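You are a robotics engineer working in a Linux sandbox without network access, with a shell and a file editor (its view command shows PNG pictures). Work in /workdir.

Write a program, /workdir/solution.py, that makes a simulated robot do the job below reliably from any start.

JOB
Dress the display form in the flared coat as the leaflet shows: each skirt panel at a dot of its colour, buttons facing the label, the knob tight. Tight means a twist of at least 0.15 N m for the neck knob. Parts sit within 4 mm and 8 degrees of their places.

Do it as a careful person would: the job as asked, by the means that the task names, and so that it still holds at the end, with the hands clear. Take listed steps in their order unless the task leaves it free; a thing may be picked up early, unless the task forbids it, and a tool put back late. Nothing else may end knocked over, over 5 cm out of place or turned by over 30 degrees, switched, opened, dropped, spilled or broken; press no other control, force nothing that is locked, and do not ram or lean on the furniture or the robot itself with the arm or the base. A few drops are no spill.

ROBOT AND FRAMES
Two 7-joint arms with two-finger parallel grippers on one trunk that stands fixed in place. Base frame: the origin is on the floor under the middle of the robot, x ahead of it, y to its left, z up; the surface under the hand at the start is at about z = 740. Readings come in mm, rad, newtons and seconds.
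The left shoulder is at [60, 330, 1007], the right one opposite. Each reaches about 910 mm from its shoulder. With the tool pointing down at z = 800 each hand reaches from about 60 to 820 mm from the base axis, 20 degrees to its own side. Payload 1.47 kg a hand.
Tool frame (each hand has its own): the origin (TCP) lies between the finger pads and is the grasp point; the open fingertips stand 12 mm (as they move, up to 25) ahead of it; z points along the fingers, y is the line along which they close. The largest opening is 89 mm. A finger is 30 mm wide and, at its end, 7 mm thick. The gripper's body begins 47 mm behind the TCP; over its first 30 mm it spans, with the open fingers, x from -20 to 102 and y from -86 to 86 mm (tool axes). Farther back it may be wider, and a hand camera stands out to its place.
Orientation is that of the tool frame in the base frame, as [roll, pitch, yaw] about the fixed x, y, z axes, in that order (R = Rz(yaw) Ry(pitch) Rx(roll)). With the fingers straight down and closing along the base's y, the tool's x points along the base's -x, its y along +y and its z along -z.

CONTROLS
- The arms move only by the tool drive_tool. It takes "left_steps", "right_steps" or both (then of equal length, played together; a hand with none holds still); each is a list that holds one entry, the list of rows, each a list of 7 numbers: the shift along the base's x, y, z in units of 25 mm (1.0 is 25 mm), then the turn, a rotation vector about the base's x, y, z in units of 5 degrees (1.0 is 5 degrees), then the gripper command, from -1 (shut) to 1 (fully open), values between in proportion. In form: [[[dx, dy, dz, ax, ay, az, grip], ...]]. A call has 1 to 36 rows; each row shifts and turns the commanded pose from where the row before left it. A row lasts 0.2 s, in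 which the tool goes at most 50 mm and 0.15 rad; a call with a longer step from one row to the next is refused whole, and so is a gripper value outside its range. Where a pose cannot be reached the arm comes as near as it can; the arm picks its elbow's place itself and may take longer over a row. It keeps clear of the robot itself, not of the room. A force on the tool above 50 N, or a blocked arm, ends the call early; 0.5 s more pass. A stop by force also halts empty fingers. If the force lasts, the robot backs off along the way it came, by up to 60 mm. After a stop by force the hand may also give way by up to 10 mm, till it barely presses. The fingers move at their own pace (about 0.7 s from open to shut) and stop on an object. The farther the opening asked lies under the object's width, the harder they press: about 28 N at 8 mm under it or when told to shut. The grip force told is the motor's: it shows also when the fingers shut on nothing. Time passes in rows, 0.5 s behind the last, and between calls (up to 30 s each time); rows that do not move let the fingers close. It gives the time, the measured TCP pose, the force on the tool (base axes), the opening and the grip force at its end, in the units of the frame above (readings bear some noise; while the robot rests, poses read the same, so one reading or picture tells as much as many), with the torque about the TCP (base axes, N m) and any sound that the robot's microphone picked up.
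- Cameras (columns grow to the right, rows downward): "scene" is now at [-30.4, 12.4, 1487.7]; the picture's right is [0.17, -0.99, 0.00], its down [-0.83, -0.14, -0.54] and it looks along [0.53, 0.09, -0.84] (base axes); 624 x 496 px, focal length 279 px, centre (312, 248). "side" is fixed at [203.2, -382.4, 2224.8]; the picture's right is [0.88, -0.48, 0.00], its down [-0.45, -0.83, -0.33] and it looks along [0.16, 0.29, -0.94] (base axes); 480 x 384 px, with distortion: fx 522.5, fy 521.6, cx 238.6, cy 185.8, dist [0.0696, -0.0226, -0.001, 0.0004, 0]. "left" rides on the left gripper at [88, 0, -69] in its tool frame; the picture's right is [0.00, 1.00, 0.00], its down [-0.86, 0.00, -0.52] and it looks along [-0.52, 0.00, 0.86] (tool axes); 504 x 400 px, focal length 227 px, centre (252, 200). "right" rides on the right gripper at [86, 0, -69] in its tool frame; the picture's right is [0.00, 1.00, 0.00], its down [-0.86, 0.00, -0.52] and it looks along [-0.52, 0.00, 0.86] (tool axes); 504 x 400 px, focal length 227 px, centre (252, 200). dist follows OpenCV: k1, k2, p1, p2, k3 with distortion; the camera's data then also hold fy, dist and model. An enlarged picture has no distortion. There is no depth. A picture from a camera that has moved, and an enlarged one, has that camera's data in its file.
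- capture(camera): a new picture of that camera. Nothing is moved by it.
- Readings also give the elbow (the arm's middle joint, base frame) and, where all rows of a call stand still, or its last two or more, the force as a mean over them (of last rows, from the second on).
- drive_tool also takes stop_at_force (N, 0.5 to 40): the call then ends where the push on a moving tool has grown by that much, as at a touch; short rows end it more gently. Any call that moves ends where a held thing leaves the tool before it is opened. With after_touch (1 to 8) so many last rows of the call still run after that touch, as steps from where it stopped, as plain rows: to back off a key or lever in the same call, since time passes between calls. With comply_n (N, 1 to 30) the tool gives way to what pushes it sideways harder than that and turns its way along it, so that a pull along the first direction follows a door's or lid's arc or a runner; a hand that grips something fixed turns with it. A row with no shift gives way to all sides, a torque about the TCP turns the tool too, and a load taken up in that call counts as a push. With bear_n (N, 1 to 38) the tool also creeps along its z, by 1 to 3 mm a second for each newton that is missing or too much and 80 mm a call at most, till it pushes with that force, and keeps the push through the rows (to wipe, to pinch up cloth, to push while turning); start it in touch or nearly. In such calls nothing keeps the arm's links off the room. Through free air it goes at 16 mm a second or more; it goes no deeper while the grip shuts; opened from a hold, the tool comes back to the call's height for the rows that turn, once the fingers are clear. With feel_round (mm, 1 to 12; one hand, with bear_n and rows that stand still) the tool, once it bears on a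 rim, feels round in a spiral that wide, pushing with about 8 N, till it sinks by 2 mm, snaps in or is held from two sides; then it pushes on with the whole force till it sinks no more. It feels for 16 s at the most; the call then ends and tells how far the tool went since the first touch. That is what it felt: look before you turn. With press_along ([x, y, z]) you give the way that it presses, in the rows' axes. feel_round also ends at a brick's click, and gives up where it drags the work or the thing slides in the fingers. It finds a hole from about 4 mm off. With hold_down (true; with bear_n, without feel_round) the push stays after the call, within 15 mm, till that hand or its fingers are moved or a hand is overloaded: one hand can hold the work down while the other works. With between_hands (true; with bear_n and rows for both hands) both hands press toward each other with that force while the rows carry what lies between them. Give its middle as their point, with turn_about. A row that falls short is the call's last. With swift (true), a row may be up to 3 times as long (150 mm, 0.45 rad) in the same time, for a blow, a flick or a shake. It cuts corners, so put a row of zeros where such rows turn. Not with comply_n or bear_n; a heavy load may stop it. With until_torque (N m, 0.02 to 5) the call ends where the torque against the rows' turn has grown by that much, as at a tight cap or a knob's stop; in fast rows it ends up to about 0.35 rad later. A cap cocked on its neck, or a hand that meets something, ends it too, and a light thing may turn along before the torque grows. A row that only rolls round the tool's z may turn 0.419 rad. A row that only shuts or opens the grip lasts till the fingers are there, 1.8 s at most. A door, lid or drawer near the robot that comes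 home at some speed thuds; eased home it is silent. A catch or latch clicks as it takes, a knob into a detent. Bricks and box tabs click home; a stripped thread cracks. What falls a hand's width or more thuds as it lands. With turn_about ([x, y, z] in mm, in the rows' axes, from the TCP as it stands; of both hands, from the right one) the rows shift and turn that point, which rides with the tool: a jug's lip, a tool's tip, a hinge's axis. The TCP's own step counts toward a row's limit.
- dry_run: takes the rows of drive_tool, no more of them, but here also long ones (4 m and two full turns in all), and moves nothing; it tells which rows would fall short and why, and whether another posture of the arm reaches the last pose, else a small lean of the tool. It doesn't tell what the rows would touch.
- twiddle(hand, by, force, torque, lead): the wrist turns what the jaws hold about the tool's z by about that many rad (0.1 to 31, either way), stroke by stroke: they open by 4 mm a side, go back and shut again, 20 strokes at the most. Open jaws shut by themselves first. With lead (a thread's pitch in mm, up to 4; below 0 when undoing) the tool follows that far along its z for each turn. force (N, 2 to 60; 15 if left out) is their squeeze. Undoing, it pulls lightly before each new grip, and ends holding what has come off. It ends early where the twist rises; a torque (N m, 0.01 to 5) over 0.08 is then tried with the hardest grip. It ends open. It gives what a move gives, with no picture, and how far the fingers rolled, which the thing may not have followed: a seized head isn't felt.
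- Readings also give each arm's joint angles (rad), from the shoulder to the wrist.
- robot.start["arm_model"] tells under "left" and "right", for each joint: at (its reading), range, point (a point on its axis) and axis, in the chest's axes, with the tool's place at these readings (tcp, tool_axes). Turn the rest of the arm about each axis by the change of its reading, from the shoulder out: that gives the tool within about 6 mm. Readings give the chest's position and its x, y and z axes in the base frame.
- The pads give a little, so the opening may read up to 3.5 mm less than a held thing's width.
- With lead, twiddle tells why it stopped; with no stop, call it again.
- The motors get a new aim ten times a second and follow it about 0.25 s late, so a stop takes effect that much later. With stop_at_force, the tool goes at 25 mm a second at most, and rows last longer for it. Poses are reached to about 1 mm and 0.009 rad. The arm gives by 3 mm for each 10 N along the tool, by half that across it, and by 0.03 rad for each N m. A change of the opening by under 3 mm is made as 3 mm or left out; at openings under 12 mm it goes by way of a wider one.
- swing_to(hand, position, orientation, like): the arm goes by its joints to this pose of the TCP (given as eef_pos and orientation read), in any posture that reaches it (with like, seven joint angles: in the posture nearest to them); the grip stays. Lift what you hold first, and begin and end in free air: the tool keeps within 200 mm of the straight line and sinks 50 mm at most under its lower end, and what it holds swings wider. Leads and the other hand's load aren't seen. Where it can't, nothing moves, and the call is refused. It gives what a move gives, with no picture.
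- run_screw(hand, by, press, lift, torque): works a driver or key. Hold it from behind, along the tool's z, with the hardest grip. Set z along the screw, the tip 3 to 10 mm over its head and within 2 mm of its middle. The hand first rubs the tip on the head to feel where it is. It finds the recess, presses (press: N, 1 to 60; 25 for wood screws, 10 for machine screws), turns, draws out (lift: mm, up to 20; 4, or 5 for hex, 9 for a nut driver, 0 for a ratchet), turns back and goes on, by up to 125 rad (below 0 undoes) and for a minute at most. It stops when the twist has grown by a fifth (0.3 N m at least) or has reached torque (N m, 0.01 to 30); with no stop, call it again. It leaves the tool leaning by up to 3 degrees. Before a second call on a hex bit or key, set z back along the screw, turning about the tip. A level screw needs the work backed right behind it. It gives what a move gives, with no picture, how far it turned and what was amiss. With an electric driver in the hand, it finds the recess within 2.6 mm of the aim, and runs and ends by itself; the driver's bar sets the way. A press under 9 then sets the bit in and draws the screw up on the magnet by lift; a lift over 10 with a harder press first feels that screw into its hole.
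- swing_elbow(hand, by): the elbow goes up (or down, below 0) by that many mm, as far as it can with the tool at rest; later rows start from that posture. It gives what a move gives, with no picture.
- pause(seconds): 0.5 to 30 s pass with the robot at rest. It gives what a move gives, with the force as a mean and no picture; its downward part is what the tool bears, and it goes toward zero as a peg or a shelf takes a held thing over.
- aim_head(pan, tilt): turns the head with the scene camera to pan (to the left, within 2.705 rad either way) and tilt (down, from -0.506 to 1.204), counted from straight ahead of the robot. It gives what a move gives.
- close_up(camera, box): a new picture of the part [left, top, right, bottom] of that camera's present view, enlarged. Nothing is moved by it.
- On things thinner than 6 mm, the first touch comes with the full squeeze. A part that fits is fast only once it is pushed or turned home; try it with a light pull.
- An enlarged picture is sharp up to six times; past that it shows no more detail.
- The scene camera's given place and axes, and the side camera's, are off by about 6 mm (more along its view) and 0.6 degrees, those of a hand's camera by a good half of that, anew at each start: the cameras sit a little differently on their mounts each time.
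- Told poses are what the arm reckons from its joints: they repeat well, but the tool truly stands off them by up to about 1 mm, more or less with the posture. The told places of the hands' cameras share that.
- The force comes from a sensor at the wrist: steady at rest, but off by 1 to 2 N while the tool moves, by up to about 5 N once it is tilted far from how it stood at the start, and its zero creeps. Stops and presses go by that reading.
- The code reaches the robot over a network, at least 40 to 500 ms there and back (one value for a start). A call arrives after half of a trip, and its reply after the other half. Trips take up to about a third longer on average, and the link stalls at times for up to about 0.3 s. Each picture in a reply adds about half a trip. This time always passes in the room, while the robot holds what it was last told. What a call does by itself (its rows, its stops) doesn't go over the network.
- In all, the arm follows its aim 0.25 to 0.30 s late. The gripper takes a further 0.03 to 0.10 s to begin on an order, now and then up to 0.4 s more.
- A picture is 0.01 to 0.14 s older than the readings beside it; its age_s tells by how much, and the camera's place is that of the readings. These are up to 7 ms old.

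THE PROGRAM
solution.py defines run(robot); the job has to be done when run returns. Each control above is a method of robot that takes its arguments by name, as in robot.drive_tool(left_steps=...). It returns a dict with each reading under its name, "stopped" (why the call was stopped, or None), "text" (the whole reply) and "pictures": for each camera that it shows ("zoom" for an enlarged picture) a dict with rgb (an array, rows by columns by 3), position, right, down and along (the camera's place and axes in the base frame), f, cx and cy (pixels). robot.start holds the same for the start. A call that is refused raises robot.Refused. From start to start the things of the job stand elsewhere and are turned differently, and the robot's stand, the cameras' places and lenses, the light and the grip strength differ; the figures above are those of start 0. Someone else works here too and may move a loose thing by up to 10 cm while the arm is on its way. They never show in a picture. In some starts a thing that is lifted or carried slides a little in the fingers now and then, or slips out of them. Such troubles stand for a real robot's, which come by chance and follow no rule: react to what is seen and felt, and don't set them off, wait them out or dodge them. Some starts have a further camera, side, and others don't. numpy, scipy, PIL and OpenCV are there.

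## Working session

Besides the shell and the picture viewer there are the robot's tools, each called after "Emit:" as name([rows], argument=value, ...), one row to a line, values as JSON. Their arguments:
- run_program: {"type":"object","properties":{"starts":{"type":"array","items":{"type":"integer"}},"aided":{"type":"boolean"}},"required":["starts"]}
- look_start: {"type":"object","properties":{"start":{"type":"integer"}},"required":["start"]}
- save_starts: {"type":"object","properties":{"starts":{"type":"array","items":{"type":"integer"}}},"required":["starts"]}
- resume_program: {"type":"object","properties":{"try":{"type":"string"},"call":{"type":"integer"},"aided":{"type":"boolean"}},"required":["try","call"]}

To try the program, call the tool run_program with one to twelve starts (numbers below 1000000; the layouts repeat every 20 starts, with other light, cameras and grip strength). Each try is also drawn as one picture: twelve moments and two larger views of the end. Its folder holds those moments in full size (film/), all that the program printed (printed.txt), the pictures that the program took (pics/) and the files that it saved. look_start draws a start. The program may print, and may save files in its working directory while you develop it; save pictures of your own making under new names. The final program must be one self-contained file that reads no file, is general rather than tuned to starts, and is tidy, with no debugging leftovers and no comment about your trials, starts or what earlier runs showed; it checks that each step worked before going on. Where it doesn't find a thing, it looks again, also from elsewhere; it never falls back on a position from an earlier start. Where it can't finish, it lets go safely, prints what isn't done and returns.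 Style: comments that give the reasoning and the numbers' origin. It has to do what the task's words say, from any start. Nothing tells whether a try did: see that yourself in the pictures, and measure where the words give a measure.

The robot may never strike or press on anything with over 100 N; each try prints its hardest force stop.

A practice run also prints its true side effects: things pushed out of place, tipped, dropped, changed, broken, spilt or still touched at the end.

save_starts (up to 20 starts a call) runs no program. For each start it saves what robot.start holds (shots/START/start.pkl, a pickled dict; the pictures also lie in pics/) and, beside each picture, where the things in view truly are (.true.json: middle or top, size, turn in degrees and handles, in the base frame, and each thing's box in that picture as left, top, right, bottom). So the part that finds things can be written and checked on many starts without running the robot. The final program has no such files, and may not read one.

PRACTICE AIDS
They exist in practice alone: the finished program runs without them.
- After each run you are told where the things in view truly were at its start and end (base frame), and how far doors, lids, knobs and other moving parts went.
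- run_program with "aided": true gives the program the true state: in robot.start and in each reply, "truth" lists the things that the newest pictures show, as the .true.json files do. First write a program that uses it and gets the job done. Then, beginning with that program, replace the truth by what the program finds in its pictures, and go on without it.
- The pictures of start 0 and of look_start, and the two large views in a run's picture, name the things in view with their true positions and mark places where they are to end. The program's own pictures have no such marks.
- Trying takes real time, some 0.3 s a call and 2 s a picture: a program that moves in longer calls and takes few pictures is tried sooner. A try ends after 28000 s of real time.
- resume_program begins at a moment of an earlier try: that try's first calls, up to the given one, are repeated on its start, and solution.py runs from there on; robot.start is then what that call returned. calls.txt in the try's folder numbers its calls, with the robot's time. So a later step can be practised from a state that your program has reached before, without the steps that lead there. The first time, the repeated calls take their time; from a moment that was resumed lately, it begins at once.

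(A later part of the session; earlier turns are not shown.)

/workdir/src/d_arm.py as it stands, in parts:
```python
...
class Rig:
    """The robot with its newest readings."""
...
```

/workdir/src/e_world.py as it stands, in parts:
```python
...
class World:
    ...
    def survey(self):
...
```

```bash
cd /workdir && cat src/c_parts.py src/d_arm.py
```

```text
# ---------------------------------------------------------------------------------------------
# The kit. All sizes were measured by fitting these shapes to enlarged pictures.
# ---------------------------------------------------------------------------------------------

FLARE = 53 / 125            # the form's cone narrows from 80 to 27 mm over its 125 mm
FACE = 36 * DEG             # and has ten faces
BASE, WAIST, STUD_END = 16.0, 125.0, 255.0


class Kind:
    """A kind of thing. paint gives the colour of points on it, downs the ways that it can lie (what
    points down, in its own axes), and period the turn about its z after which it looks the same."""

    def __init__(self, name, shape, paint, downs=(-Z,), period=2 * np.pi, bulk=None, pitch=1.5):
        self.name, self.shape, self.period, self.bulk = name, shape, period, bulk or shape
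        self.skin = shape.skin(pitch)
        self.colours = paint(*self.skin.T)
        counts = np.bincount(self.colours, minlength=6)[:ANY]
        self.main = counts.argmax()
        self.marks = [RED] if counts[RED] else [BROWN] if counts[BROWN] else [GOLD]
        self.middle = (self.skin.min(0) + self.skin.max(0)) / 2
        self.radius = np.linalg.norm(self.skin - self.middle, axis=1).max()
        self.rests = []     # poses on the level z = 0, with the middle over the origin
        for down in downs:
            T = pose(R=axes(-np.array(down, float), X if abs(down[0]) < 0.99 else Z).T) @ pose(-self.middle)
            self.rests.append(shift(z=-apply(T, self.skin)[:, 2].min()) @ T)


def form_shape():
    corner = 1 / np.cos(FACE / 2)
    s = Shape().loft(ring(100, -BASE, n=48), ring(100, -2, n=48), ring(98, 0, n=48))
    s.loft(ring(80 * corner, 0, n=10, phase=FACE / 2), ring(27 * corner, WAIST, n=10, phase=FACE / 2))
    s.loft(rectangle(-3.5, 3.5, -6, 6, WAIST), rectangle(-3.5, 3.5, -6, 6, 231), rectangle(-2.3, 2.3, -4.8, 4.8, 236))
    s.loft(ring(2.8, 236, n=12), ring(2.8, STUD_END - 1, n=12), ring(1.8, STUD_END, n=12), hide=(0, 1))
    for k in range(10):
        pin = 19.5 * heading(k * FACE)
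        s.loft(*(ring(r, WAIST + z, at=pin, n=10) for r, z in ((1.5, 0), (1.5, 5.7), (0.65, 8))), hide=(0, 1))
        s.line(ring(4, 0.3, at=dot(k), n=12), Z)
    return s


def dot(face):
    """Each face's dot lies on the base, 8.7 degrees beside the face's middle."""
    return 92.5 * heading(face * FACE + 8.7 * DEG) + 0.3 * Z


def panel_shape():
    """The origin lies under the hole in the tab; x points outward and z up when the panel hangs."""
    def at(z, out):
        return 7.5 - FLARE * z + out

    def half_width(z):
        return 8.36 - 0.1383 * z

    s, hem, tab = Shape(), -120.7, np.array([[-5.6, -4.1, 0], [9.8, -8.36, 0], [9.8, 8.36, 0], [-5.6, 4.1, 0]])
    s.loft(*(rectangle(at(z, 0.23), at(z, 2.33), -half_width(z), half_width(z), z) for z in (0, hem)), hide=(0,))
    s.loft(*(rectangle(at(z, 2.33), at(z, 12), -5.05, 5.05, z) for z in (-12, hem)))
    s.loft(tab, tab + 2 * Z).line(ring(2.25, 2, n=16), Z)
    for z in (-106.6, -102.55, -99.7):      # the borders of the gold hem and stripe
        s.line([(at(z, 12), -5, z), (at(z, 12), 5, z)], (1, 0, FLARE), False)
        for side in (-1, 1):
            s.line([(at(z, 2.33), side * 5, z), (at(z, 2.33), side * half_width(z), z)], (1, 0, FLARE), False)
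    return s


def bodice_shape():
    """The origin lies in the middle of the waist, and x points toward the buttons."""
    rings = [ring(rx, z, ry) for z, rx, ry in (
        (0, 23.05, 26.9), (14, 24.75, 29.5), (28, 26.3, 32.2), (42, 27.55, 35.05), (54, 26.7, 37.25),
        (64, 24.45, 38.55), (74, 19.7, 39.65), (82.8, 13.5, 38.5))]
    s = Shape().loft(*rings, hide=range(1, 7)).loft(ring(11, 82.8), ring(11, 98.8), ring(10, 99.8))
    s.line(rectangle(-3.95, 3.95, -6.45, 6.45, 99.8), Z)
    for side in (-1, 1):
        s.line(rectangle(-4.3, 4.3, side * 30 - 1.6, side * 30 + 1.6, 82.8), Z)
        s.line([(r[0, 0] + 0.2, side * 5.05, r[0, 2]) for r in rings], X, False)
    return s


def sleeve_shape(s=None, T=np.eye(4)):
    """The origin lies under the shoulder plate; x points outward."""
    def plate(z, inset):
        x, y = -4.84 + inset, 8.9 - inset
        return np.array([[x + 1.5, -y, z], [22, -y, z], [22, y, z], [x + 1.5, y, z], [x, y - 1.5, z], [x, 1.5 - y, z]])

    tube = T @ shift(22) @ turn(Y, -10.4 * DEG)
    s = (s or Shape()).loft(plate(0, 0), plate(4, 0), plate(5, 1), hide=(1,), T=T)
    s.loft(ring(8.95, -83, n=24), ring(11, -4, n=24), ring(9, 3, n=24), hide=(1,), T=tube)
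    return s.loft(ring(8.1, -95, n=24), ring(8.9, -83, n=24), T=tube)


STAND = (-12, 12, -20, 20, 0, 111.4)
HOOKS = [shift(0, side * 12, 111.4) @ turn(Z, side * np.pi / 2) @ turn(Y, 1.5 * DEG) for side in (-1, 1)]


def ring_shape(profile, bore):
    s = Shape().loft(*(ring(r, z) for z, r in profile), hide=range(1, len(profile) - 1))
    return s.line(ring(bore, profile[-1][0]), Z)


def ring_paint(colour, bore):
    return lambda x, y, z: np.where(np.hypot(x, y) < bore, ANY, colour)


def panel_kind(name, colour):
    # Rib up, it rests on its hem and the tip of its tab; rib down, it tips to either side.
    return Kind(name, panel_shape(), lambda x, y, z: np.where(z < -104, GOLD, colour),
                [(-0.882, 0, -0.471), (0.86, 0.35, 0.37), (0.86, -0.35, 0.37)])


FORM = Kind("form", form_shape(), lambda x, y, z: np.where(z < 0.1, BROWN, np.where(z < WAIST + 0.1, PALE, ANY)),
            period=FACE, pitch=2.5,
            bulk=Shape().loft(ring(101, -BASE, n=20), ring(101, 0, n=20)).box(-3.5, 3.5, -6, 6, WAIST, 236)
            .loft(ring(84.1, 0, n=10, phase=FACE / 2), ring(28.4, WAIST, n=10, phase=FACE / 2))
            .loft(ring(22, WAIST, n=10), ring(22, WAIST + 8, n=10)).box(-3, 3, -3, 3, 236, STUD_END))
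PANELS = {RED: panel_kind("red panel", RED), PALE: panel_kind("cream panel", PALE)}
BELT = Kind("belt", ring_shape([(0, 28.9), (8, 28.9), (12, 27.9)], 8.2), ring_paint(GOLD, 8), period=0)
BODICE = Kind("bodice", bodice_shape(), lambda x, y, z: np.where(
    z > 83.5, PALE, np.where((x > 0) & (np.abs(y) < 5) & (z < 82), GOLD, RED)),
    [-Z, (1, 0, -0.04), (-1, 0, -0.04)], pitch=2.0)
SLEEVE = Kind("sleeve", sleeve_shape(), lambda x, y, z: np.where(z < -82, GOLD, PALE), [Y, -Y])
RACK = Kind("sleeve stand", sleeve_shape(sleeve_shape(Shape().box(*STAND), HOOKS[0]), HOOKS[1]),
            lambda x, y, z: np.where((np.abs(y) < 20.5) & (z < 111.5), BROWN, np.where(z < 29, GOLD, PALE)),
            period=np.pi, bulk=Shape().box(*STAND), pitch=2.0)
COLLAR = Kind("collar", ring_shape([(0, 15.95), (11.8, 15.95)], 12), ring_paint(GOLD, 12), period=0)
DISC = Kind("neck disc", ring_shape([(0, 14.45), (2.5, 15), (6.4, 15), (8.9, 14.45)], 3.5),
            ring_paint(BROWN, 3.5), period=0)
KNOB = Kind("knob", Shape().loft(ring(12.7, 0), ring(12.7, 12), ring(12, 18), ring(6, 21.7), hide=(1, 3))
            .loft(ring(6, 21.7, n=16), ring(3, 26, n=16), hide=(0,)), ring_paint(GOLD, 0), period=0)
# ---------------------------------------------------------------------------------------------
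# The arms: kinematics, clearance and motion
# ---------------------------------------------------------------------------------------------

def block(T, half):
    """An obstacle, given as its distance from points: a box about the pose T."""
    back = inv(T)

    def distance(points):
        out = np.abs(apply(back, points)) - half
        return np.linalg.norm(np.maximum(out, 0), axis=-1) + np.minimum(out.max(-1), 0)
    return distance


def column(T, r0, r1, height):
    """An obstacle: a cone or cylinder that stands on the pose T."""
    back, slope = inv(T), height / np.hypot(height, r0 - r1)

    def distance(points):
        p = apply(back, points)
        side = (np.hypot(p[..., 0], p[..., 1]) - np.interp(p[..., 2], (0, height), (r0, r1))) * slope
        end = np.maximum(-p[..., 2], p[..., 2] - height)
        return np.hypot(np.maximum(side, 0), np.maximum(end, 0)) + np.minimum(np.maximum(side, end), 0)
    return distance


def clearance(balls, obstacles):
    """The least gap between balls (..., n, 4: centre and radius) and the obstacles."""
    least = np.full(balls.shape[:-2], 500.0)
    for distance in obstacles:
        least = np.minimum(least, (distance(balls[..., :3]) - balls[..., 3]).min(-1))
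    return least


def ball_gap(a, b):
    d = np.linalg.norm(a[..., :, None, :3] - b[..., None, :, :3], axis=-1)
    return (d - a[..., :, None, 3] - b[..., None, :, 3]).min((-1, -2))


def carried(balls, R, p):
    centres = np.einsum("...ij,nj->...ni", R, balls[:, :3]) + p[..., None, :]
    return np.concatenate([centres, np.broadcast_to(balls[:, 3:], centres.shape[:-1] + (1,))], -1)


def about(axis, angle):
    """Rotations about the y (1) or the z (2) axis for an array of angles."""
    i, j = (axis + 1) % 3, (axis + 2) % 3
    R = np.zeros(np.shape(angle) + (3, 3))
    R[..., axis, axis] = 1
    R[..., i, i] = R[..., j, j] = np.cos(angle)
    R[..., j, i], R[..., i, j] = np.sin(angle), -np.sin(angle)
    return R


OPEN = 89.0


def tip(width):
    """How far the fingertips stand ahead of the TCP. They ride on 55 mm cranks, which gives the
    12 mm (open) to 25 mm of the robot's description."""
    return np.sqrt(55.0 ** 2 - (width / 2 - 9.0) ** 2) - 30.0


def hand_balls(width):
    """Balls that cover the gripper and its camera, in the tool's axes, drawn from pictures of it.
    Those at the fingers are small, since the fingers work close to things."""
    end = tip(width)
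    out, back = (np.interp(width, (0, 45, OPEN), v) for v in ((42, 60, 76), (44, 51, 66)))     # the knuckles
    balls = [(0, 0, -140, 44), (93, 0, -82, 25), (70, 0, -96, 14), (50, 0, -110, 16)]
    for s in (-1, 1):
        y = s * width / 2
        balls += [(0, s * 18, -112, 39), (0, s * 26, -86, 30), (0, s * 10, -66, 23), (0, s * 31, -66, 23),
                  (-43, s * 8, -90, 20), (-43, s * 8, -110, 20), (0, s * out, -back, 15),
                  (0, s * (24 + out / 2), -back - 11, 14), (0, y + s * 27, end - 62, 15), (0, y + s * 11, end - 49, 15)]
        balls += [(x, y + s * 9, end - d, 6.5) for x in (-4, 4) for d in (14, 24, 34)]
        balls += [(x, y + s * 3.8, end - d, 3.9) for x in (-11.8, -6, 0, 6, 11.8) for d in (3.8, 10, 18, 27, 37)]
    return np.array(balls, float)


class Arm:
    # The links at zero joint angles, as the arm model in robot.start gives them: shoulder to elbow,
    # elbow to wrist, wrist to TCP. The odd joints turn about z, the even ones about y.
    UPPER, FORE, HAND = np.array([[52.5, 0, 293], [-77.5, 0, 342.5], [-76, 0, 247]])
    FLIP = np.diag([-1.0, -1, 1])
    # Balls that cover the right arm's links, drawn from pictures; the left arm is its mirror image.
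    BALLS = [np.array(b, float) for b in (
        [(0, -30, 100, 80), (0, 0, 170, 62), (25, 0, 235, 60), (52, 0, 293, 62)],
        [(0, -75, 0, 58), (-45, -60, 50, 60), (-77, -20, 110, 58), (-77, 0, 170, 52)],
        [(0, -5, -140, 50), (0, -42, -100, 42), (0, -70, -50, 38), (0, -60, 0, 46)],
        [(0, -5, 0, 48), (0, 18, 0, 44), (-40, 0, 5, 46), (-76, 0, 0, 46), (-76, 0, 35, 46), (-76, 0, 70, 43)])]

    def __init__(self, rig, name):
        self.rig, self.name = rig, name
        model = rig.now["arm_model"][name]
        self.side = 1 if name == "left" else -1
        self.shoulder = np.add(rig.now["chest position"], model["point"][0])
        self.limits = np.array(model["range"]).T
        self.signs = np.where(np.arange(7) % 2, 1.0, np.sign(model["axis"][0][2]))
        self.order = OPEN               # the opening last asked for
        self.load = np.zeros((0, 4))    # balls round what the hand holds, in the tool's axes
        self._links = [Link(np.eye(4))]
        # The camera's mount, as the first picture tells it, good to some mm and 0.4 degrees.
        self.mount = Link(inv(self.tool) @ camera_pose(rig.now["pictures"][name]), (4.0, 0.007))

    def reading(self, what):
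        return np.array(self.rig.now[f"{self.name}_{what}"], float)

    @property
    def tool(self):
        return pose(self.reading("eef_pos"), Rotation.from_euler("xyz", self.reading("orientation")).as_matrix())

    @property
    def links(self):
        """The tool's pose for fits: it truly stands off the told one by about 0.5 mm and 0.1 degree."""
        if max(gap(self._links[0].prior, self.tool) * np.array([1, 200])) > 0.15:
            self._links = [Link(self.tool, (0.5, 0.0015))]
        return self._links

    @property
    def q(self):
        return self.reading("joint angles")

    @property
    def width(self):
        return float(self.reading("width"))

    @property
    def other(self):
        return self.rig.arms["right" if self.name == "left" else "left"]

    # --- kinematics

    def frames(self, q):
        """For postures (..., 7): the axes after each joint, and elbow, wrist, TCP and tool axes."""
        q, R = np.asarray(q) * self.signs, [np.eye(3)]
        for j in range(7):
            R.append(R[-1] @ about(1 if j % 2 else 2, q[..., j]))
        elbow = self.shoulder + R[3] @ self.UPPER
        wrist = elbow + R[4] @ self.FORE
        return R, elbow, wrist, wrist + R[6] @ self.HAND, R[7] @ self.FLIP

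    def tool_at(self, q):
        return pose(*self.frames(q)[3:])

    def postures(self, T, step=0.025):
        """All postures that reach T. The last joint is stepped through its range. That fixes the
        wrist, its distance gives the elbow's angle, and the forearm has to be square to joint 6."""
        q7 = np.arange(*self.limits[:, 6], step)
        R6 = T[:3, :3] @ self.FLIP @ about(2, -q7)
        wrist = T[:3, 3] - R6 @ self.HAND - self.shoulder
        a, b, d = np.linalg.norm(self.UPPER), np.linalg.norm(self.FORE), np.linalg.norm(wrist, axis=1)
        bend = (d * d - a * a - b * b) / (2 * a * b)
        q7, R6, wrist, d, bend = (v[np.abs(bend) < 1] for v in (q7, R6, wrist, d, bend))
        q4 = np.arccos(bend) + np.arctan2(*self.UPPER[::2]) - np.arctan2(*self.FORE[::2])
        line = (about(1, -q4) @ self.UPPER + self.FORE) / d[:, None]
        u, axis6 = unit(wrist), R6[:, :, 1]
        part = np.sum(u * axis6, 1)
        across = unit(axis6 - part[:, None] * u)
        cos = -line[:, 2] * part / (line[:, 0] * np.sqrt(1.000001 - part ** 2))
        found = []
        for way in (1, -1):
            m = cos[:, None] * across + way * np.sqrt(np.clip(1 - cos * cos, 0, 1))[:, None] * np.cross(u, across)
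            z4, x4 = line[:, 2:] * u + line[:, :1] * m, line[:, :1] * u - line[:, 2:] * m
            R4 = np.stack([x4, np.cross(z4, x4), z4], -1)
            R3, M = R4 @ about(1, -q4), np.swapaxes(R4, 1, 2) @ R6
            for s in (1, -1):
                q = self.signs * np.column_stack([
                    np.arctan2(s * R3[:, 1, 2], s * R3[:, 0, 2]), s * np.arccos(np.clip(R3[:, 2, 2], -1, 1)),
                    np.arctan2(s * R3[:, 2, 1], -s * R3[:, 2, 0]), q4, np.arctan2(-M[:, 0, 1], M[:, 1, 1]),
                    np.arctan2(-M[:, 2, 0], M[:, 2, 2]), q7])
                found.append(q[(np.abs(cos) <= 1) & (self.slack(q) > 0.06)])
        return np.concatenate(found)

    def slack(self, q):
        return np.minimum(q - self.limits[0], self.limits[1] - q).min(-1)

    def link_balls(self, q):
        R, elbow, wrist, _, _ = self.frames(q)
        bases = (np.broadcast_to(self.shoulder, elbow.shape), elbow, wrist, wrist)
        return np.concatenate([carried(b * [1, -self.side, 1, 1], R[3 + i], bases[i])
                               for i, b in enumerate(self.BALLS)], -2)

    def rough_balls(self, q):
        """The links and four balls for the hand: enough to keep the robot clear of itself."""
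        hand = np.array([(0, 0, -110, 58), (88, 0, -69, 24), (0, 48, -35, 52), (0, -48, -35, 52)], float)
        _, _, _, p, R = self.frames(q)
        return np.concatenate([self.link_balls(q), carried(hand, R, p)], -2)

    def room_for_links(self, q, obstacles, other=True):
        """The least gap between the links and the room, or within the robot, for postures (n, 7)."""
        balls = self.rough_balls(q)
        trunk = [column(pose(self.shoulder - 300 * Z), 75, 90, 370)]
        mast = [column(shift(-45, 0, 700), 55, 55, 900), column(shift(-30, 0, 1400), 130, 130, 250)]
        gaps = [clearance(balls[:, :-4], obstacles), clearance(balls, mast), clearance(balls[:, 8:], trunk),
                ball_gap(balls[:, -4:], balls[:, :11]), ball_gap(balls[:, 12:], balls[:, :3])]
        if other:
            gaps.append(ball_gap(balls, self.other.rough_balls(self.other.q)) - 15)
        return np.min(gaps, 0)

    def best_postures(self, T, obstacles, near=None, other=True, count=1):
        """The most comfortable clear postures at T with their costs: far from the joints' limits and
        from singular postures, the elbow up, and not far from the posture near."""
        q = self.postures(T)
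        if not len(q):
            return []
        R, elbow, wrist, p, _ = self.frames(q)
        cost = (12 * np.clip(0.35 - self.slack(q), 0, 1) + 5 * np.clip(0.85 - q[:, 3], 0, 1)
                + np.clip(1150 - elbow[:, 2], 0, 500) / 120 + np.clip(200 - self.side * elbow[:, 1], 0, 500) / 100)
        if near is not None:
            cost += 0.25 * np.abs(q - near).sum(1)
        order = np.argsort(cost)
        order = np.r_[order[:24:2], order[24::max(1, len(q) // 30)]]
        q, cost = q[order], cost[order]
        joints = np.stack([R[j + 1][order][:, :, 1 if j % 2 else 2] for j in range(7)], 1)
        pivots = np.stack([np.broadcast_to(self.shoulder, (len(q), 3))] * 3
                          + [elbow[order], wrist[order], wrist[order], p[order]], 1)
        jacobian = np.concatenate([np.cross(joints, T[:3, 3] - pivots) / 300, joints], -1)
        room = self.room_for_links(q, obstacles, other)
        cost += 25 * np.clip(0.15 - np.linalg.svd(jacobian, compute_uv=False)[:, -1], 0, 1)
        cost += np.clip(45 - room, 0, 45) / 15
        chosen = []
        for i in np.argsort(cost):
            if room[i] > 10 and all(np.abs(q[i] - c).max() > 0.7 for c, _ in chosen) and len(chosen) < count:
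                chosen.append((q[i], cost[i]))
        return chosen

    def follow(self, q, T, obstacles, other=True):
        """The posture in which a straight move from q arrives at T, or None if it can't get there."""
        start = self.tool_at(q)
        distance, angle = gap(start, T)
        n = int(max(distance / 45, angle / 0.3)) + 1
        for i in range(1, n + 1):
            options = self.postures(between(start, T, i / n), 0.015)
            if not len(options):
                return None
            moved = np.linalg.norm(options - q, axis=1)
            q = options[moved.argmin()]
            if moved.min() > 0.75 or self.room_for_links(q[None], obstacles, other)[0] < 6:
                return None
        return q

    # --- motion

    def _way_is_clear(self, a, b, obstacles, margins):
        """margins: the gaps to keep for hand and links at a, on the way, and at b."""
        n = int(np.abs(b - a) @ [700, 700, 500, 550, 300, 320, 110] / 22) + 3
        q = a + np.linspace(0, 1, n)[:, None] * (b - a)
        _, _, _, p, R = self.frames(q)
        hand = carried(np.vstack([hand_balls(self.width), self.load]), R, p)
        room = np.minimum(clearance(hand, obstacles), self.room_for_links(q, obstacles))
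        from_a, from_b = (np.abs(q - end).sum(1) * 40 for end in (a, b))
        return np.all(room >= np.minimum(margins[1], np.minimum(margins[0] + from_a, margins[2] + from_b)))

    def route(self, goal, obstacles):
        """Postures that lead from here to the goal with 25 mm to spare, or None. The space above the
        table is free, so a point or two on the way, tried at random, is enough."""
        start, rng = self.q, np.random.default_rng(0)

        def room(q):
            _, _, _, p, R = self.frames(q[None])
            hand = carried(np.vstack([hand_balls(self.width), self.load]), R, p)
            return min(clearance(hand, obstacles)[0], self.room_for_links(q[None], obstacles)[0])

        first, last = room(start) - 2, room(goal) - 2
        if self._way_is_clear(start, goal, obstacles, (first, 25, last)):
            return [goal]
        from_start, to_goal = [], []
        for i in range(500):
            via = start + rng.uniform(-0.1, 1.1) * (goal - start) + rng.normal(size=7) * min(0.15 + i / 150, 1.0)
            if self.slack(via) < 0.15 or via[3] < 0.7 or room(via) < 50:
                continue
            leaves = self._way_is_clear(start, via, obstacles, (first, 25, 25))
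            arrives = self._way_is_clear(via, goal, obstacles, (25, 25, last))
            if leaves and arrives:
                return [via, goal]
            for a, b in [(via, b) for b in to_goal[-4:] if leaves] + [(a, via) for a in from_start[-4:] if arrives]:
                if self._way_is_clear(a, b, obstacles, (25, 25, 25)):
                    return [a, b, goal]
            from_start += [via] * bool(leaves)
            to_goal += [via] * bool(arrives)
        return None

    def swing(self, goal, obstacles):
        """Goes to a posture. swing_to chooses its own way once the joints' straight way strays or
        sinks too far, so the route is cut into legs that stay well inside those bounds."""
        route = self.route(goal, obstacles)
        if route is None:
            raise Failed(f"no clear way for the {self.name} arm")
        for end in route:
            left = 1.0
            while left > 0:
                start, share = self.q, 1.0
                while True:
                    p = self.frames(start + np.linspace(0, share, 15)[:, None] * (end - start))[3]
                    strays = np.linalg.norm(p - np.linspace(p[0], p[-1], 15), axis=1).max()
                    if strays < 110 and p[:, 2].min() > min(p[0, 2], p[-1, 2]) - 25:
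                        break
                    share *= 0.8
                share = 1.0 if share == 1 else 1 / np.ceil(1 / share)
                q = start + share * (end - start)
                T = self.tool_at(q)
                try:
                    reply = self.rig.call("swing_to", hand=self.name, position=T[:3, 3].tolist(), like=q.tolist(),
                                          orientation=Rotation.from_matrix(T[:3, :3]).as_euler("xyz").tolist())
                except self.rig.robot.Refused as refusal:
                    raise Failed(f"the {self.name} arm's swing was refused: {refusal}")
                if reply["stopped"] or np.abs(self.q - q).max() > 0.7:
                    raise Failed(f"the {self.name} arm's swing ended early: {reply['stopped']}")
                left = 1 - share

    def drive(self, steps, **options):
        """Plays steps (shift in mm, rotation vector in rad) at the opening last asked for."""
        rows = [[*(s[:3] / 25), *(s[3:] / (5 * DEG)), 2 * self.order / OPEN - 1] for s in np.array(steps, float)]
        for i in range(0, len(rows), 36):
            reply = self.rig.call("drive_tool", **{f"{self.name}_steps": [np.array(rows[i:i + 36]).tolist()]}, **options)
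            if reply["stopped"]:
                break
        return reply

    def move(self, T, speed=120.0, **options):
        """A straight move of the tool at about so many mm a second."""
        here = self.tool
        step = np.r_[T[:3, 3] - here[:3, 3], rotvec(T[:3, :3] @ here[:3, :3].T)]
        n = int(max(np.linalg.norm(step[:3]) / (0.2 * speed), np.linalg.norm(step[3:]) / 0.12)) + 1
        return self.drive([step / n] * n, **options)

    def grip(self, width):
        self.order = float(np.clip(width, 0, OPEN))
        self.drive([np.zeros(6)])
        return self.width


def camera_pose(picture):
    return pose(picture["position"], axes(picture["along"], picture["right"]))


class Rig:
    """The robot with its newest readings."""

    def __init__(self, robot):
        self.robot, self.now = robot, dict(robot.start)
        self.arms = {name: Arm(self, name) for name in HANDS}

    def call(self, control, **arguments):
        reply = getattr(self.robot, control)(**arguments)
        self.now.update(reply)
        return reply
```

```bash
cd /workdir && cat src/e_world.py; cat dev/rec.py dev/t3.py dev/mk.sh; ls runs/008_start0 runs/008_start0/*
```

```text
# ---------------------------------------------------------------------------------------------
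# The table and what is on it
# ---------------------------------------------------------------------------------------------

# How unsure a pose is before a fit: mm along x, y, z, then rad about them.
RESTING = (5, 5, 1.5, 0.02, 0.02, 0.15)
TIPPED = (5, 5, 4, 0.15, 0.15, 0.15)
SETTLED = (0.3, 0.006)
MAT_THICKNESS = 9.0


class Thing(Body):
    """A thing of the job. It lies by itself, or it rides on a carrier: an arm or another thing."""

    def __init__(self, kind, T):
        self.kind, self.shape = kind, kind.shape
        self.carrier, self.own = None, [Link(T)]
        self.seat = None        # its place in the coat, once it is there

    @property
    def links(self):
        return (self.carrier.links if self.carrier else []) + self.own

    @property
    def middle(self):
        return apply(self.T, self.kind.middle)

    @property
    def corners(self):
        return apply(self.T, self.kind.skin[::len(self.kind.skin) // 150])

    def put(self, T, carrier=None):
        self.carrier = carrier
        self.own = [Link(inv(chained(carrier.links)) @ T if carrier else T)]

    def loosen(self, sigma, frame=None):
        """Lets fits move it by about sigma in a frame's axes; by default, level ones at its middle."""
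        frame = pose(self.middle) if frame is None else frame
        base = chained(self.carrier.links) if self.carrier else np.eye(4)
        self.own = [Link(inv(base) @ frame, sigma), Link(inv(frame) @ self.T)]
        return self

    def distance(self, points):
        return self.kind.bulk.distance(apply(inv(self.T), points))


class World:
    def __init__(self, rig):
        self.rig, self.arms = rig, list(rig.arms.values())
        self.things, self.form = [], None
        self.table, self.mat, self.mat_half = 740.0, None, None
        self.scene_camera = Link(camera_pose(rig.now["pictures"]["scene"]), (7.0, 0.011))
        self.casts = {}
        # Till it has been seen, everything as high as the form may stand anywhere on the table.
        self.clutter = [block(shift(800, 0, 740), np.array([480, 900, 300]))]

    def obstacles(self, but=()):
        ground = [lambda points: points[..., 2] - self.table]
        if self.mat is not None:
            ground.append(block(self.mat @ shift(z=-20), np.r_[self.mat_half + 1.5, 20]))
        return ground + self.clutter + [t.distance for t in self.things if t not in but and t.carrier not in self.arms]

    def beyond_mat(self, points):
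        """How far points lie outside the mat's outline; below zero inside it."""
        return (np.abs(apply(inv(self.mat), points)[..., :2]) - self.mat_half).max(-1)

    def over_table(self, point):
        """The table's front edge is near the mat's; to the sides and behind it reaches farther."""
        return self.beyond_mat(point) < 200 and apply(inv(self.mat), point)[0] > -self.mat_half[0] - 40

    def set_down(self, kind, T):
        """T, raised or lowered till the thing touches the mat or the table."""
        skin = apply(T, kind.skin)
        return shift(z=np.max(self.table + MAT_THICKNESS * (self.beyond_mat(skin) < 0) - skin[:, 2])) @ T

    # --- pictures

    def blockers(self):
        balls = [np.vstack([a.link_balls(a.q), carried(hand_balls(a.width), a.tool[:3, :3], a.tool[:3, 3])])
                 for a in self.arms]
        return self.things + [Body(Balls(np.vstack(balls)))]

    def photo(self, arm, points=None, margin=10.0):
        """A picture from an arm's camera, or without an arm from the head's, enlarged to show the
        points with a margin (mm) round them."""
        name = arm.name if arm else "scene"
        links = arm.links + [arm.mount] if arm else [self.scene_camera]
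        whole = self.rig.robot.start["pictures"][name]
        size = np.array(whole["rgb"].shape[1::-1])
        c = apply(inv(chained(links)), np.zeros((0, 3)) if points is None else points)
        c = c[c[:, 2] > 30]
        share = 1.0
        if len(c):
            pixels = np.clip(whole["f"] * c[:, :2] / c[:, 2:] + [whole["cx"], whole["cy"]], 0, size)
            extent = np.ptp(pixels, axis=0) + 2 * margin * whole["f"] / np.median(c[:, 2])
            share = max(1 / 6, *(extent / size))     # it is sharp up to six times
        if share > 0.9:
            picture = self.rig.call("capture", camera=name)["pictures"][name]
        else:
            corner = np.clip((pixels.min(0) + pixels.max(0) - share * size) / 2, 0, (1 - share) * size)
            box = [int(v) for v in (*corner, *(corner + share * size))]
            picture = self.rig.call("close_up", camera=name, box=box)["pictures"]["zoom"]
        if name not in self.casts:
            # Each camera's first picture shows the mat, the greenest thing by far.
            tint = tints(cv2.blur(picture["rgb"], (5, 5))[::2, ::2]).reshape(-1, 3)
            tint = tint[tint[:, 2] > 3.6]
            self.casts[name] = np.median(tint[tint[:, 0] < np.percentile(tint[:, 0], 1.5) + 0.06], 0) - MAT_TINT
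        return View(picture, links, self.blockers(), self.casts[name])

    def park(self, arm):
        """Takes an arm out to its side, clear of the other arm's work and of the head's sight."""
        T = pose((200, arm.side * 700, 1150), axes(-Z, -X))
        if np.linalg.norm(arm.tool[:3, 3] - T[:3, 3]) > 60:
            obstacles = self.obstacles()
            arm.swing(arm.best_postures(T, obstacles, arm.q)[0][0], obstacles)

    def vantage(self, arm, centre, distance, directions, sights=None, rolls=range(0, 360, 40)):
        """Brings an arm's camera to look at centre from the best of these directions that it can
        reach. Gives the direction, or None. Of the points in sights, most must then be in view."""
        obstacles, options = self.obstacles(), []
        held = [t.distance for t in self.things if t.carrier is arm.other]
        blockers = [b for b in self.things if b.carrier is not arm]
        other = arm.other
        blockers.append(Body(Balls(np.vstack([
            other.link_balls(other.q), carried(hand_balls(other.width), other.tool[:3, :3], other.tool[:3, 3])]))))
        for rank, direction in enumerate(directions):
            eye = centre + distance * direction
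            if sights is not None:
                hidden = [b.shape.hides(apply(inv(b.T), sights), apply(inv(b.T), eye)) for b in blockers]
                if np.any(hidden, 0).mean() > 0.3:
                    continue
            for roll in rolls:
                # The fingers fill the picture's lower part, so centre is put a little above its middle.
                C = pose(eye, axes(-direction, np.cross(Z + 1e-3 * X, direction))) @ turn(Z, roll * DEG) @ turn(X, -0.15)
                T = C @ inv(arm.mount.T)
                hand = carried(np.vstack([hand_balls(arm.width), arm.load]), T[:3, :3], T[:3, 3])
                if clearance(hand, obstacles + held) > 20:
                    options += [(cost + 0.4 * rank, q, direction) for q, cost in arm.best_postures(T, obstacles + held, arm.q)]
            if options and min(o[0] for o in options) < 2.5 + 0.4 * rank:
                break
        for _, q, direction in sorted(options, key=lambda o: o[0])[:3]:
            if arm.route(q, obstacles + held) is not None:
                arm.swing(q, obstacles + held)
                return direction
        return None

    def overlook(self, centre, distance, elevations, avoid=None, arms=None):
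        """Has the nearer hand that can look at a spot, from the side of its shoulder if possible, and
        from well off the direction avoid. Gives the arm and the direction, or None twice."""
        for arm in sorted(arms or self.arms, key=lambda a: np.linalg.norm(a.shoulder - centre)):
            if len(arm.load):
                continue
            home = np.arctan2(*(arm.shoulder - centre)[1::-1])
            directions = [heading(home + a * DEG, e * DEG) for e in elevations for a in (0, 45, -45, 90, -90)]
            directions = [d for d in directions if avoid is None or d @ avoid < np.cos(35 * DEG)]
            self.park(arm.other)
            direction = self.vantage(arm, centre, distance, directions, centre + ring(15, 12, n=6))
            if direction is not None:
                return arm, direction
        return None, None

    # --- finding things

    def ways_to_lie(self, kind, T, eye):
        """A pose found at the mat's level may truly be on the mat, beside it, or tipped over its edge."""
        middle = apply(T, kind.middle)
        beyond = self.beyond_mat(middle)
        outward = unit([self.beyond_mat(middle + d) - beyond for d in np.eye(3)])
        tipped = -8 < beyond < kind.radius and kind not in (FORM, RACK)
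        ways = []
        for angle in (0, 12, 22, 32) if tipped else (0,):
            U = pose(middle) @ turn(np.cross(Z, outward), angle * DEG) @ pose(-middle) @ T
            drop = self.set_down(kind, U)[2, 3] - U[2, 3]
            ways.append((pose(drop * (middle - eye) / (middle - eye)[2]) @ U, TIPPED if tipped or T[2, 2] < 0.3 else RESTING))
        return ways

    @staticmethod
    def colour_share(thing, view):
        """The share of a thing's visible surface that has the right colour; small marks count for more."""
        skin, colours = (a[::len(a) // 500] for a in (thing.kind.skin, thing.kind.colours))
        likeness, seen = view.colours(apply(thing.T, skin), thing)
        seen &= ~thing.shape.hides(skin, apply(inv(thing.T), view.T[:3, 3])) & (colours != ANY)
        weight = seen / np.sqrt(np.bincount(colours[seen], minlength=6) + 1)[colours]
        return weight @ likeness[np.arange(len(skin)), colours] / (weight.sum() + 1e-9)

    def merit(self, thing, views, doubt):
        """Fits a thing to pictures. Gives the share of its edges that were found, less where its colours
        are wrong, in the picture where that is least. A true fit has about 0.9, a false one under 0.6."""
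        report = fit([(view, thing) for view in views], doubt, 5)
        return min((share * min(1.0, self.colour_share(thing, view) / 0.7)
                    for view, (share, count) in zip(views, report) if count >= 20), default=0.0)

    def spot(self, kind, view, centres, half, least=0.74):
        """Looks for a kind of thing in a picture, round these spots. Gives the best one, or None."""
        level = self.table + MAT_THICKNESS
        guesses = [g for c in centres for g in colour_search(view, kind, np.r_[c[:2], level], half)]
        tried, best = [], (least, None)
        for _, T in sorted(guesses, key=lambda g: -g[0]):
            middle = apply(T, kind.middle)
            alike = [np.linalg.norm(middle - m) < 10 and gap(T, U)[1] * kind.radius < 18 for m, U in tried]
            if any(alike) or not self.over_table(middle):
                continue
            tried.append((middle, T))
            for U, sigma in self.ways_to_lie(kind, T, view.T[:3, 3]):
                thing = Thing(kind, U).loosen(sigma)
                slide(view, thing, thing.own[0], 5)
                best = max(best, (self.merit(thing, [view], 4), thing), key=lambda b: b[0])
            if len(tried) >= 20 or (best[0] > 0.88 and len(tried) >= 3):
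                break
        return best[1]

    def tiles(self, rows, columns):
        """Spots spread over the mat and the table beside and behind it."""
        x, y = self.mat_half
        return [apply(self.mat, (u, v, 0)) for u in np.linspace(-x - 30, x + 130, 2 * rows + 1)[1::2]
                for v in np.linspace(-y - 170, y + 170, 2 * columns + 1)[1::2]]

    def search(self, kinds, near=None):
        """Finds one thing for each entry of kinds and adds it to the things: first with the head's camera,
        then from above with a hand's, and then once more from a lower angle. Gives those found."""
        kinds, found = list(kinds), []

        def look(view, centres, half):
            for kind in dict.fromkeys(kinds):
                while kind in kinds and (thing := self.spot(kind, view, centres, half)):
                    thing.put(thing.T)
                    kinds.remove(kind)
                    for things in (found, self.things, view.blockers):
                        things.append(thing)

        if near is None:
            for arm in self.arms:
                self.park(arm)
            tiles = np.array(self.tiles(2, 4))
            for centres in (tiles[[0, 1, 4, 5]], tiles[[2, 3, 6, 7]]):
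                look(self.photo(None, centres, 170), centres, 160)
            spots = sorted(tiles, key=lambda c: -np.linalg.norm(c - self.mat[:3, 3]))
        else:
            spots = [np.r_[near[:2], self.mat[2, 3]]] + sorted(self.tiles(2, 4), key=lambda c: np.linalg.norm(c - near))
        for elevations in ((80, 60), (50, 35)):
            for centre in spots:
                if not kinds:
                    return found
                arm, _ = self.overlook(centre, 380, elevations)
                if arm:
                    look(self.photo(arm, centre + ring(210, 0, n=8)), [centre], 175)
        return found

    # --- the first look round

    def find_mat(self, view):
        grid = survey_grid(np.array([600, 0, self.table + MAT_THICKNESS]), 340, 2.5)
        likeness, _ = view.colours(grid)
        green = np.uint8(view.inside(view.project(grid)) & (likeness[..., GREEN] > 0.5))
        _, labels, stats, _ = cv2.connectedComponentsWithStats(cv2.morphologyEx(green, cv2.MORPH_OPEN, np.ones((3, 3))))
        if len(stats) < 2 or stats[1:, 4].max() < 10000:
            raise Failed("the mat is not to be seen")
        (x, y), sides, angle = cv2.minAreaRect(np.float32(grid[labels == 1 + stats[1:, 4].argmax(), :2]))
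        quarters = round(angle / 90)
        self.mat = shift(x, y, grid[0, 0, 2]) @ turn(Z, (angle - 90 * quarters) * DEG)
        self.mat_half = np.roll(sides, quarters) / 2 + 1

    def find_form(self):
        """Finds the form, and by seeing it from several sides, how the cameras really sit on their mounts."""
        overview = self.photo(None, apply(self.mat, rectangle(-200, 200, -260, 260, 100)), 60)
        form = self.spot(FORM, overview, self.tiles(2, 4)[1:3] + self.tiles(2, 4)[5:7], 160, least=0.5)
        if form is None:
            raise Failed("the display form is not to be seen")
        self.form, self.things = form, [form]
        # From here on the unseen things are taken to be as high as the sleeve stand, and the leaflet behind.
        self.clutter = [block(self.mat, np.array([600, 900, 125])), column(form.T, 130, 40, 290),
                        block(self.mat @ shift(self.mat_half[0] + 200), np.array([200, 400, 250]))]
        centre, views = apply(form.T, (0, 0, 100)), []
        for arm in self.arms:
            self.park(arm.other)
            home, rolls = np.arctan2(*(arm.shoulder - centre)[1::-1]), np.arange(0, 360, 30)
            for swing, elevation in ((-45, 35), (35, 40), (0, 70), (0, 45)):
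                directions = [heading(home + (arm.side * -swing + a) * DEG, (elevation + e) * DEG)
                              for a, e in ((0, 0), (15, 8), (-15, 8), (0, 16))]
                # The last view is taken with the hand rolled a quarter turn from the one before.
                if (swing, elevation) == (0, 45) and views:
                    level = axes(-directions[0], np.cross(Z, directions[0]))
                    roll = yaw_of(level.T @ views[-1].T[:3, :3]) / DEG
                    rolls = roll + np.array([70, 100, -70, -100])
                if self.vantage(arm, centre, 340, directions, rolls=rolls) is not None:
                    views.append(self.photo(arm, form.corners, 35))
            if sum(v.links[-1] is arm.mount for v in views) < 3:
                raise Failed(f"the {arm.name} hand cannot look at the form")
        tries = []
        for yaw in np.arange(0, FACE, 4 * DEG):
            trial = Thing(FORM, form.T @ turn(Z, yaw)).loosen((20, 20, 10, 0.01, 0.01, 0.1))
            views[0].blockers = [b for b in views[0].blockers if b is not form]
            slide(views[0], trial, trial.own[0], 35)
            tries.append((fit([(views[0], trial)], 5, free=trial.own[:1])[0][0], trial.T))
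        T = max(tries, key=lambda t: t[0])[1]
        form.put(pose(T[:3, 3]) @ turn(Z, yaw_of(T)))
        form.loosen((30, 30, 10, 0.001, 0.001, 0.1))
        for view in views + [overview]:
            # Each view is first laid on the form by itself; the joint fit then shares out its error.
            link = view.links[0]
            firm, link.sigma = link.sigma, np.repeat((15, 0.02), 3)
            slide(view, form, link, 30 if view is overview else 18)
            fit([(view, form)], 4, free=[link])
            link.sigma = firm
        pairs = [(view, form) for view in views + [overview]]
        fit(pairs, 1.5)
        self.read_marks(views)
        shares = [share for share, _ in fit(pairs, 1.0)]
        if np.median(shares) < 0.6:
            raise Failed("the form does not fit its pictures")
        for arm in self.arms:
            arm.mount = Link(arm.mount.T)
        self.scene_camera = Link(self.scene_camera.T, (1.0, 0.0015))
        self.table = form.T[2, 3] - BASE - MAT_THICKNESS

    def read_marks(self, views):
        """Turns the form's x axis to the gold label on its rim, and reads which faces have the red dots."""
        def shown(points, colour):
            total = count = 0
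            for view in views:
                likeness, seen = view.colours(apply(self.form.T, points), self.form)
                seen &= ~self.form.shape.hides(points, apply(inv(self.form.T), view.T[:3, 3]))
                total, count = total + likeness[seen, colour].sum(), count + seen.sum()
            return total / (count + 3)

        gold = [shown(np.array([100.5 * heading(k * FACE + a * DEG) + z * Z for a in range(-13, 14, 2) for z in (-4, -8, -12)]), GOLD)
                for k in range(10)]
        if max(gold) < 0.2:
            raise Failed("the FRONT label is not to be seen")
        self.form.put(self.form.T @ turn(Z, np.argmax(gold) * FACE))
        self.form.loosen((30, 30, 10, 0.001, 0.001, 0.1))
        dots = np.array([dot(k) for k in range(10)])
        first = int(shown(dots[1::2], RED) + shown(dots[0::2], PALE) > shown(dots[0::2], RED) + shown(dots[1::2], PALE))
        self.faces = {RED: range(first, 10, 2), PALE: range(1 - first, 10, 2)}

    def find_clutter(self):
        """What else stands on the table: a heap of red cloth, and behind the mat the printed leaflet."""
        for arm in self.arms:
            self.park(arm)
        view = self.photo(None, np.array(self.tiles(2, 4)[4:]), 200)
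        self.clutter = []
        # The cloth is a dome about 70 mm high, so its outline is read at half that height.
        grid = survey_grid(self.mat[:3, 3] + 20 * Z, 200, 4.0)
        likeness, seen = view.colours(grid)
        red = cv2.morphologyEx(np.uint8(seen & (likeness[..., RED] > 0.5)), cv2.MORPH_OPEN, np.ones((5, 5)))
        _, labels, stats, _ = cv2.connectedComponentsWithStats(cv2.morphologyEx(red, cv2.MORPH_CLOSE, np.ones((5, 5))))
        for k in 1 + np.flatnonzero(stats[1:, 4] > 300):
            (x, y), radius = cv2.minEnclosingCircle(np.float32(grid[labels == k, :2]))
            self.clutter.append(column(shift(x, y, self.table), 0.9 * radius, 0.5 * radius, 75))
        # The leaflet's print is the only busy patch there. It leans back from its foot, 240 mm high.
        grid = survey_grid(np.r_[self.mat[:2, 3], self.table], 200, 3.0)
        likeness, seen = view.colours(grid)
        grey = cv2.remap(view.rgb[..., 1].astype(np.float32), view.project(grid).astype(np.float32), None, cv2.INTER_LINEAR)
        local = apply(inv(self.mat), grid)
        behind = (local[..., 0] > self.mat_half[0] + 8) & (local[..., 0] < self.mat_half[0] + 170)
        plain = cv2.erode(np.uint8(seen & behind & (np.abs(local[..., 1]) < self.mat_half[1] - 60)), np.ones((5, 5)))
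        busy = plain & (cv2.morphologyEx(grey, cv2.MORPH_GRADIENT, np.ones((3, 3))) > 25)
        busy &= ~cv2.dilate(np.uint8(likeness[..., RED] > 0.3), np.ones((11, 11)))
        busy = cv2.morphologyEx(cv2.morphologyEx(busy, cv2.MORPH_CLOSE, np.ones((15, 15))), cv2.MORPH_OPEN, np.ones((9, 9)))
        if busy.sum() > 200:
            outline = cv2.approxPolyDP(cv2.convexHull(np.float32(grid[busy > 0, :2])), 6, True)[:, 0]
            foot = np.column_stack([outline, np.full(len(outline), self.table)])
            card = Shape().loft(foot, foot + 240 * Z + 50 * self.mat[:3, 0], seen=False)
            self.clutter.append(lambda points: card.distance(points) - 12)
            self.card = card

    def survey(self):
        for arm in self.arms:
            arm.move(shift(z=max(0.0, 1130 - arm.tool[2, 3])) @ arm.tool)
        for arm in sorted(self.arms, key=lambda a: -a.side * a.tool[1, 3]):
            self.park(arm)
        self.find_mat(self.photo(None))
        self.find_form()
        for arm in self.arms:
            self.park(arm)
        self.find_mat(self.photo(None, apply(self.mat, rectangle(*np.outer(self.mat_half, (-1, 1)).ravel(), 0)), 40))
        wanted = [RACK, *[PANELS[RED]] * 5, *[PANELS[PALE]] * 5, BELT, BODICE, COLLAR, DISC, KNOB]
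        for thing in self.search(wanted):
            wanted.remove(thing.kind)
        if wanted:
            raise Failed("not to be found: " + ", ".join(kind.name for kind in wanted))
        rack = self.of(RACK)[0]
        rack.shape = RACK.bulk
        self.things += [Thing(SLEEVE, rack.T @ hook) for hook in HOOKS]
        self.find_clutter()

    def of(self, kind):
        return [t for t in self.things if t.kind is kind]
import pickle,time as _time
from PIL import Image
np.set_printoptions(precision=2,suppress=True,linewidth=170)
class Recorder:
    """logs every call so that a run can be replayed offline"""
    def __init__(s,robot):
        s.r=robot;s.start=robot.start;s.Refused=robot.Refused;s.f=open('log.pkl','wb');pickle.dump(s.pack(robot.start),s.f);s.n=0
    def pack(s,r):
        r=dict(r);r['pictures']={k:{**p,'rgb':cv2.imencode('.png',p['rgb'])[1]} for k,p in r.get('pictures',{}).items()};return r
    def __getattr__(s,name):
        def f(**k):
            s.n+=1
            try:r=getattr(s.r,name)(**k)
            except s.Refused as e:
                pickle.dump((name,k,str(e)),s.f);s.f.flush();raise
            pickle.dump((name,k,s.pack(r)),s.f);s.f.flush();return r
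        return f
def run(robot):
    robot=Recorder(robot);rig=Rig(robot);w=World(rig);t0=_time.time()
    try:w.survey()
    except Failed as e:print('FAILED',e)
    for t in w.things:print(t.kind.name,t.middle,round(yaw_of(t.T)/DEG,1),round(np.arccos(t.T[2,2])/DEG))
    print(w.mat[:3,3],w.mat_half,w.table,w.faces,robot.n,_time.time()-t0)
    for a in w.arms:print(twist(inv(a.mount.T)@inv(Arm(Rig(robot),a.name).tool)@camera_pose(robot.start['pictures'][a.name])))
    print('.\n'*3)
#!/bin/bash
# mk.sh letters tail-file...
cd /workdir; L=$1; shift
: > solution.py
for f in src/*.py; do b=$(basename $f); if [[ $L == *${b:0:1}* ]]; then cat $f >> solution.py; printf '\n\n' >> solution.py; fi; done
cat "$@" >> solution.py
runs/008_start0/calls.txt
runs/008_start0/film.png
runs/008_start0/log.pkl
runs/008_start0/printed.txt
runs/008_start0/solution.py

runs/008_start0:
calls.txt
film
film.png
log.pkl
pics
printed.txt
solution.py

runs/008_start0/film:
00_0s.png
01_0s.png
02_9s.png
03_9s.png
04_9s.png
05_15s.png
06_15s.png
07_15s.png
08_15s.png
09_15s.png
10_15s.png
11_15s.png

runs/008_start0/pics:
000_left.json
000_left.png
000_right.json
000_right.png
000_scene.json
000_scene.png
000_side.json
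000_side.png
008_scene.json
008_scene.png
```

```bash
cd /workdir && cat > dev/replay.py <<'E'
import pickle,cv2,numpy as np,glob
def unpack(r):
    r=dict(r);r['pictures']={k:{**p,'rgb':cv2.imdecode(p['rgb'],1)} for k,p in r.get('pictures',{}).items()};return r
class End(Exception):pass
class Replay:
    class Refused(Exception):pass
    def __init__(s,d):
        s.f=open(d+'/log.pkl','rb');s.start=unpack(pickle.load(s.f));s.n=0;s.last=None
    def __getattr__(s,name):
        def f(**k):
            try:nm,kw,r=pickle.load(s.f)
            except EOFError:raise End(name)
            s.n+=1
            if nm!=name:raise End(f'{s.n} {nm} != {name}')
            s.last=(nm,kw,r)
            if isinstance(r,str):raise s.Refused(r)
            return unpack(r)
        return f
def calls(d):
    f=open(d+'/log.pkl','rb');out=[('start',{},pickle.load(f))]
    while True:
        try:out.append(pickle.load(f))
        except EOFError:return out
def load(letters='abcdefgh',g=None):
    g={} if g is None else g
    for f in sorted(glob.glob('/workdir/src/*.py')):
        if f.split('/')[-1][0] in letters:exec(compile(open(f).read(),f,'exec'),g)
    return g
E
cat > /tmp/r.py <<'E'
import sys;sys.path.insert(0,'/workdir/dev')
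from replay import *
load('abcde',globals())
r=Replay('/workdir/runs/008_start0');w=World(Rig(r));w.survey()
E
python /tmp/r.py 2>&1 | tail -12
```

```text
    ~~~~~~~~~~~~~~^^
  File "/workdir/src/e_world.py", line 265, in find_form
    overview = self.photo(None, apply(self.mat, rectangle(-200, 200, -260, 260, 100)), 60)
  File "/workdir/src/e_world.py", line 102, in photo
    picture = self.rig.call("close_up", camera=name, box=box)["pictures"]["zoom"]
              ~~~~~~~~~~~~~^^^^^^^^^^^^^^^^^^^^^^^^^^^^^^^^^^
  File "/workdir/src/d_arm.py", line 345, in call
    reply = getattr(self.robot, control)(**arguments)
  File "/workdir/dev/replay.py", line 12, in f
    except EOFError:raise End(name)
                    ^^^^^^^^^^^^^^^
replay.End: close_up
```

View /workdir/runs/008_start0/pics/008_scene.png

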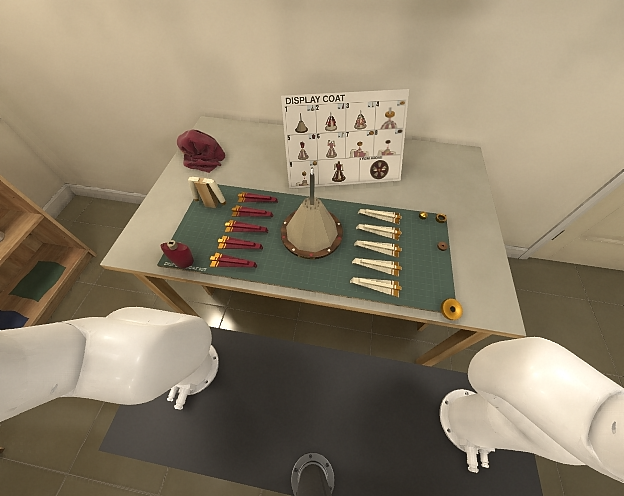

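```bash
cd /workdir && /usr/bin/time -v python /tmp/r.py 2>&1 | egrep "Maximum res|Elapsed" ; free -m; cat /sys/fs/cgroup/memory.max 2>/dev/null; python - <<'E'
import resource,sys
sys.path.insert(0,'/workdir/dev')
from replay import *
load('abcde',globals())
r=Replay('/workdir/runs/008_start0');w=World(Rig(r))
try:w.survey()
except End:pass
print(resource.getrusage(0).ru_maxrss/1e3)
E
```

```text
               total        used        free      shared  buff/cache   available
Mem:            3984         335        3560          13         306        3649
Swap:              0           0           0
2959.324
```

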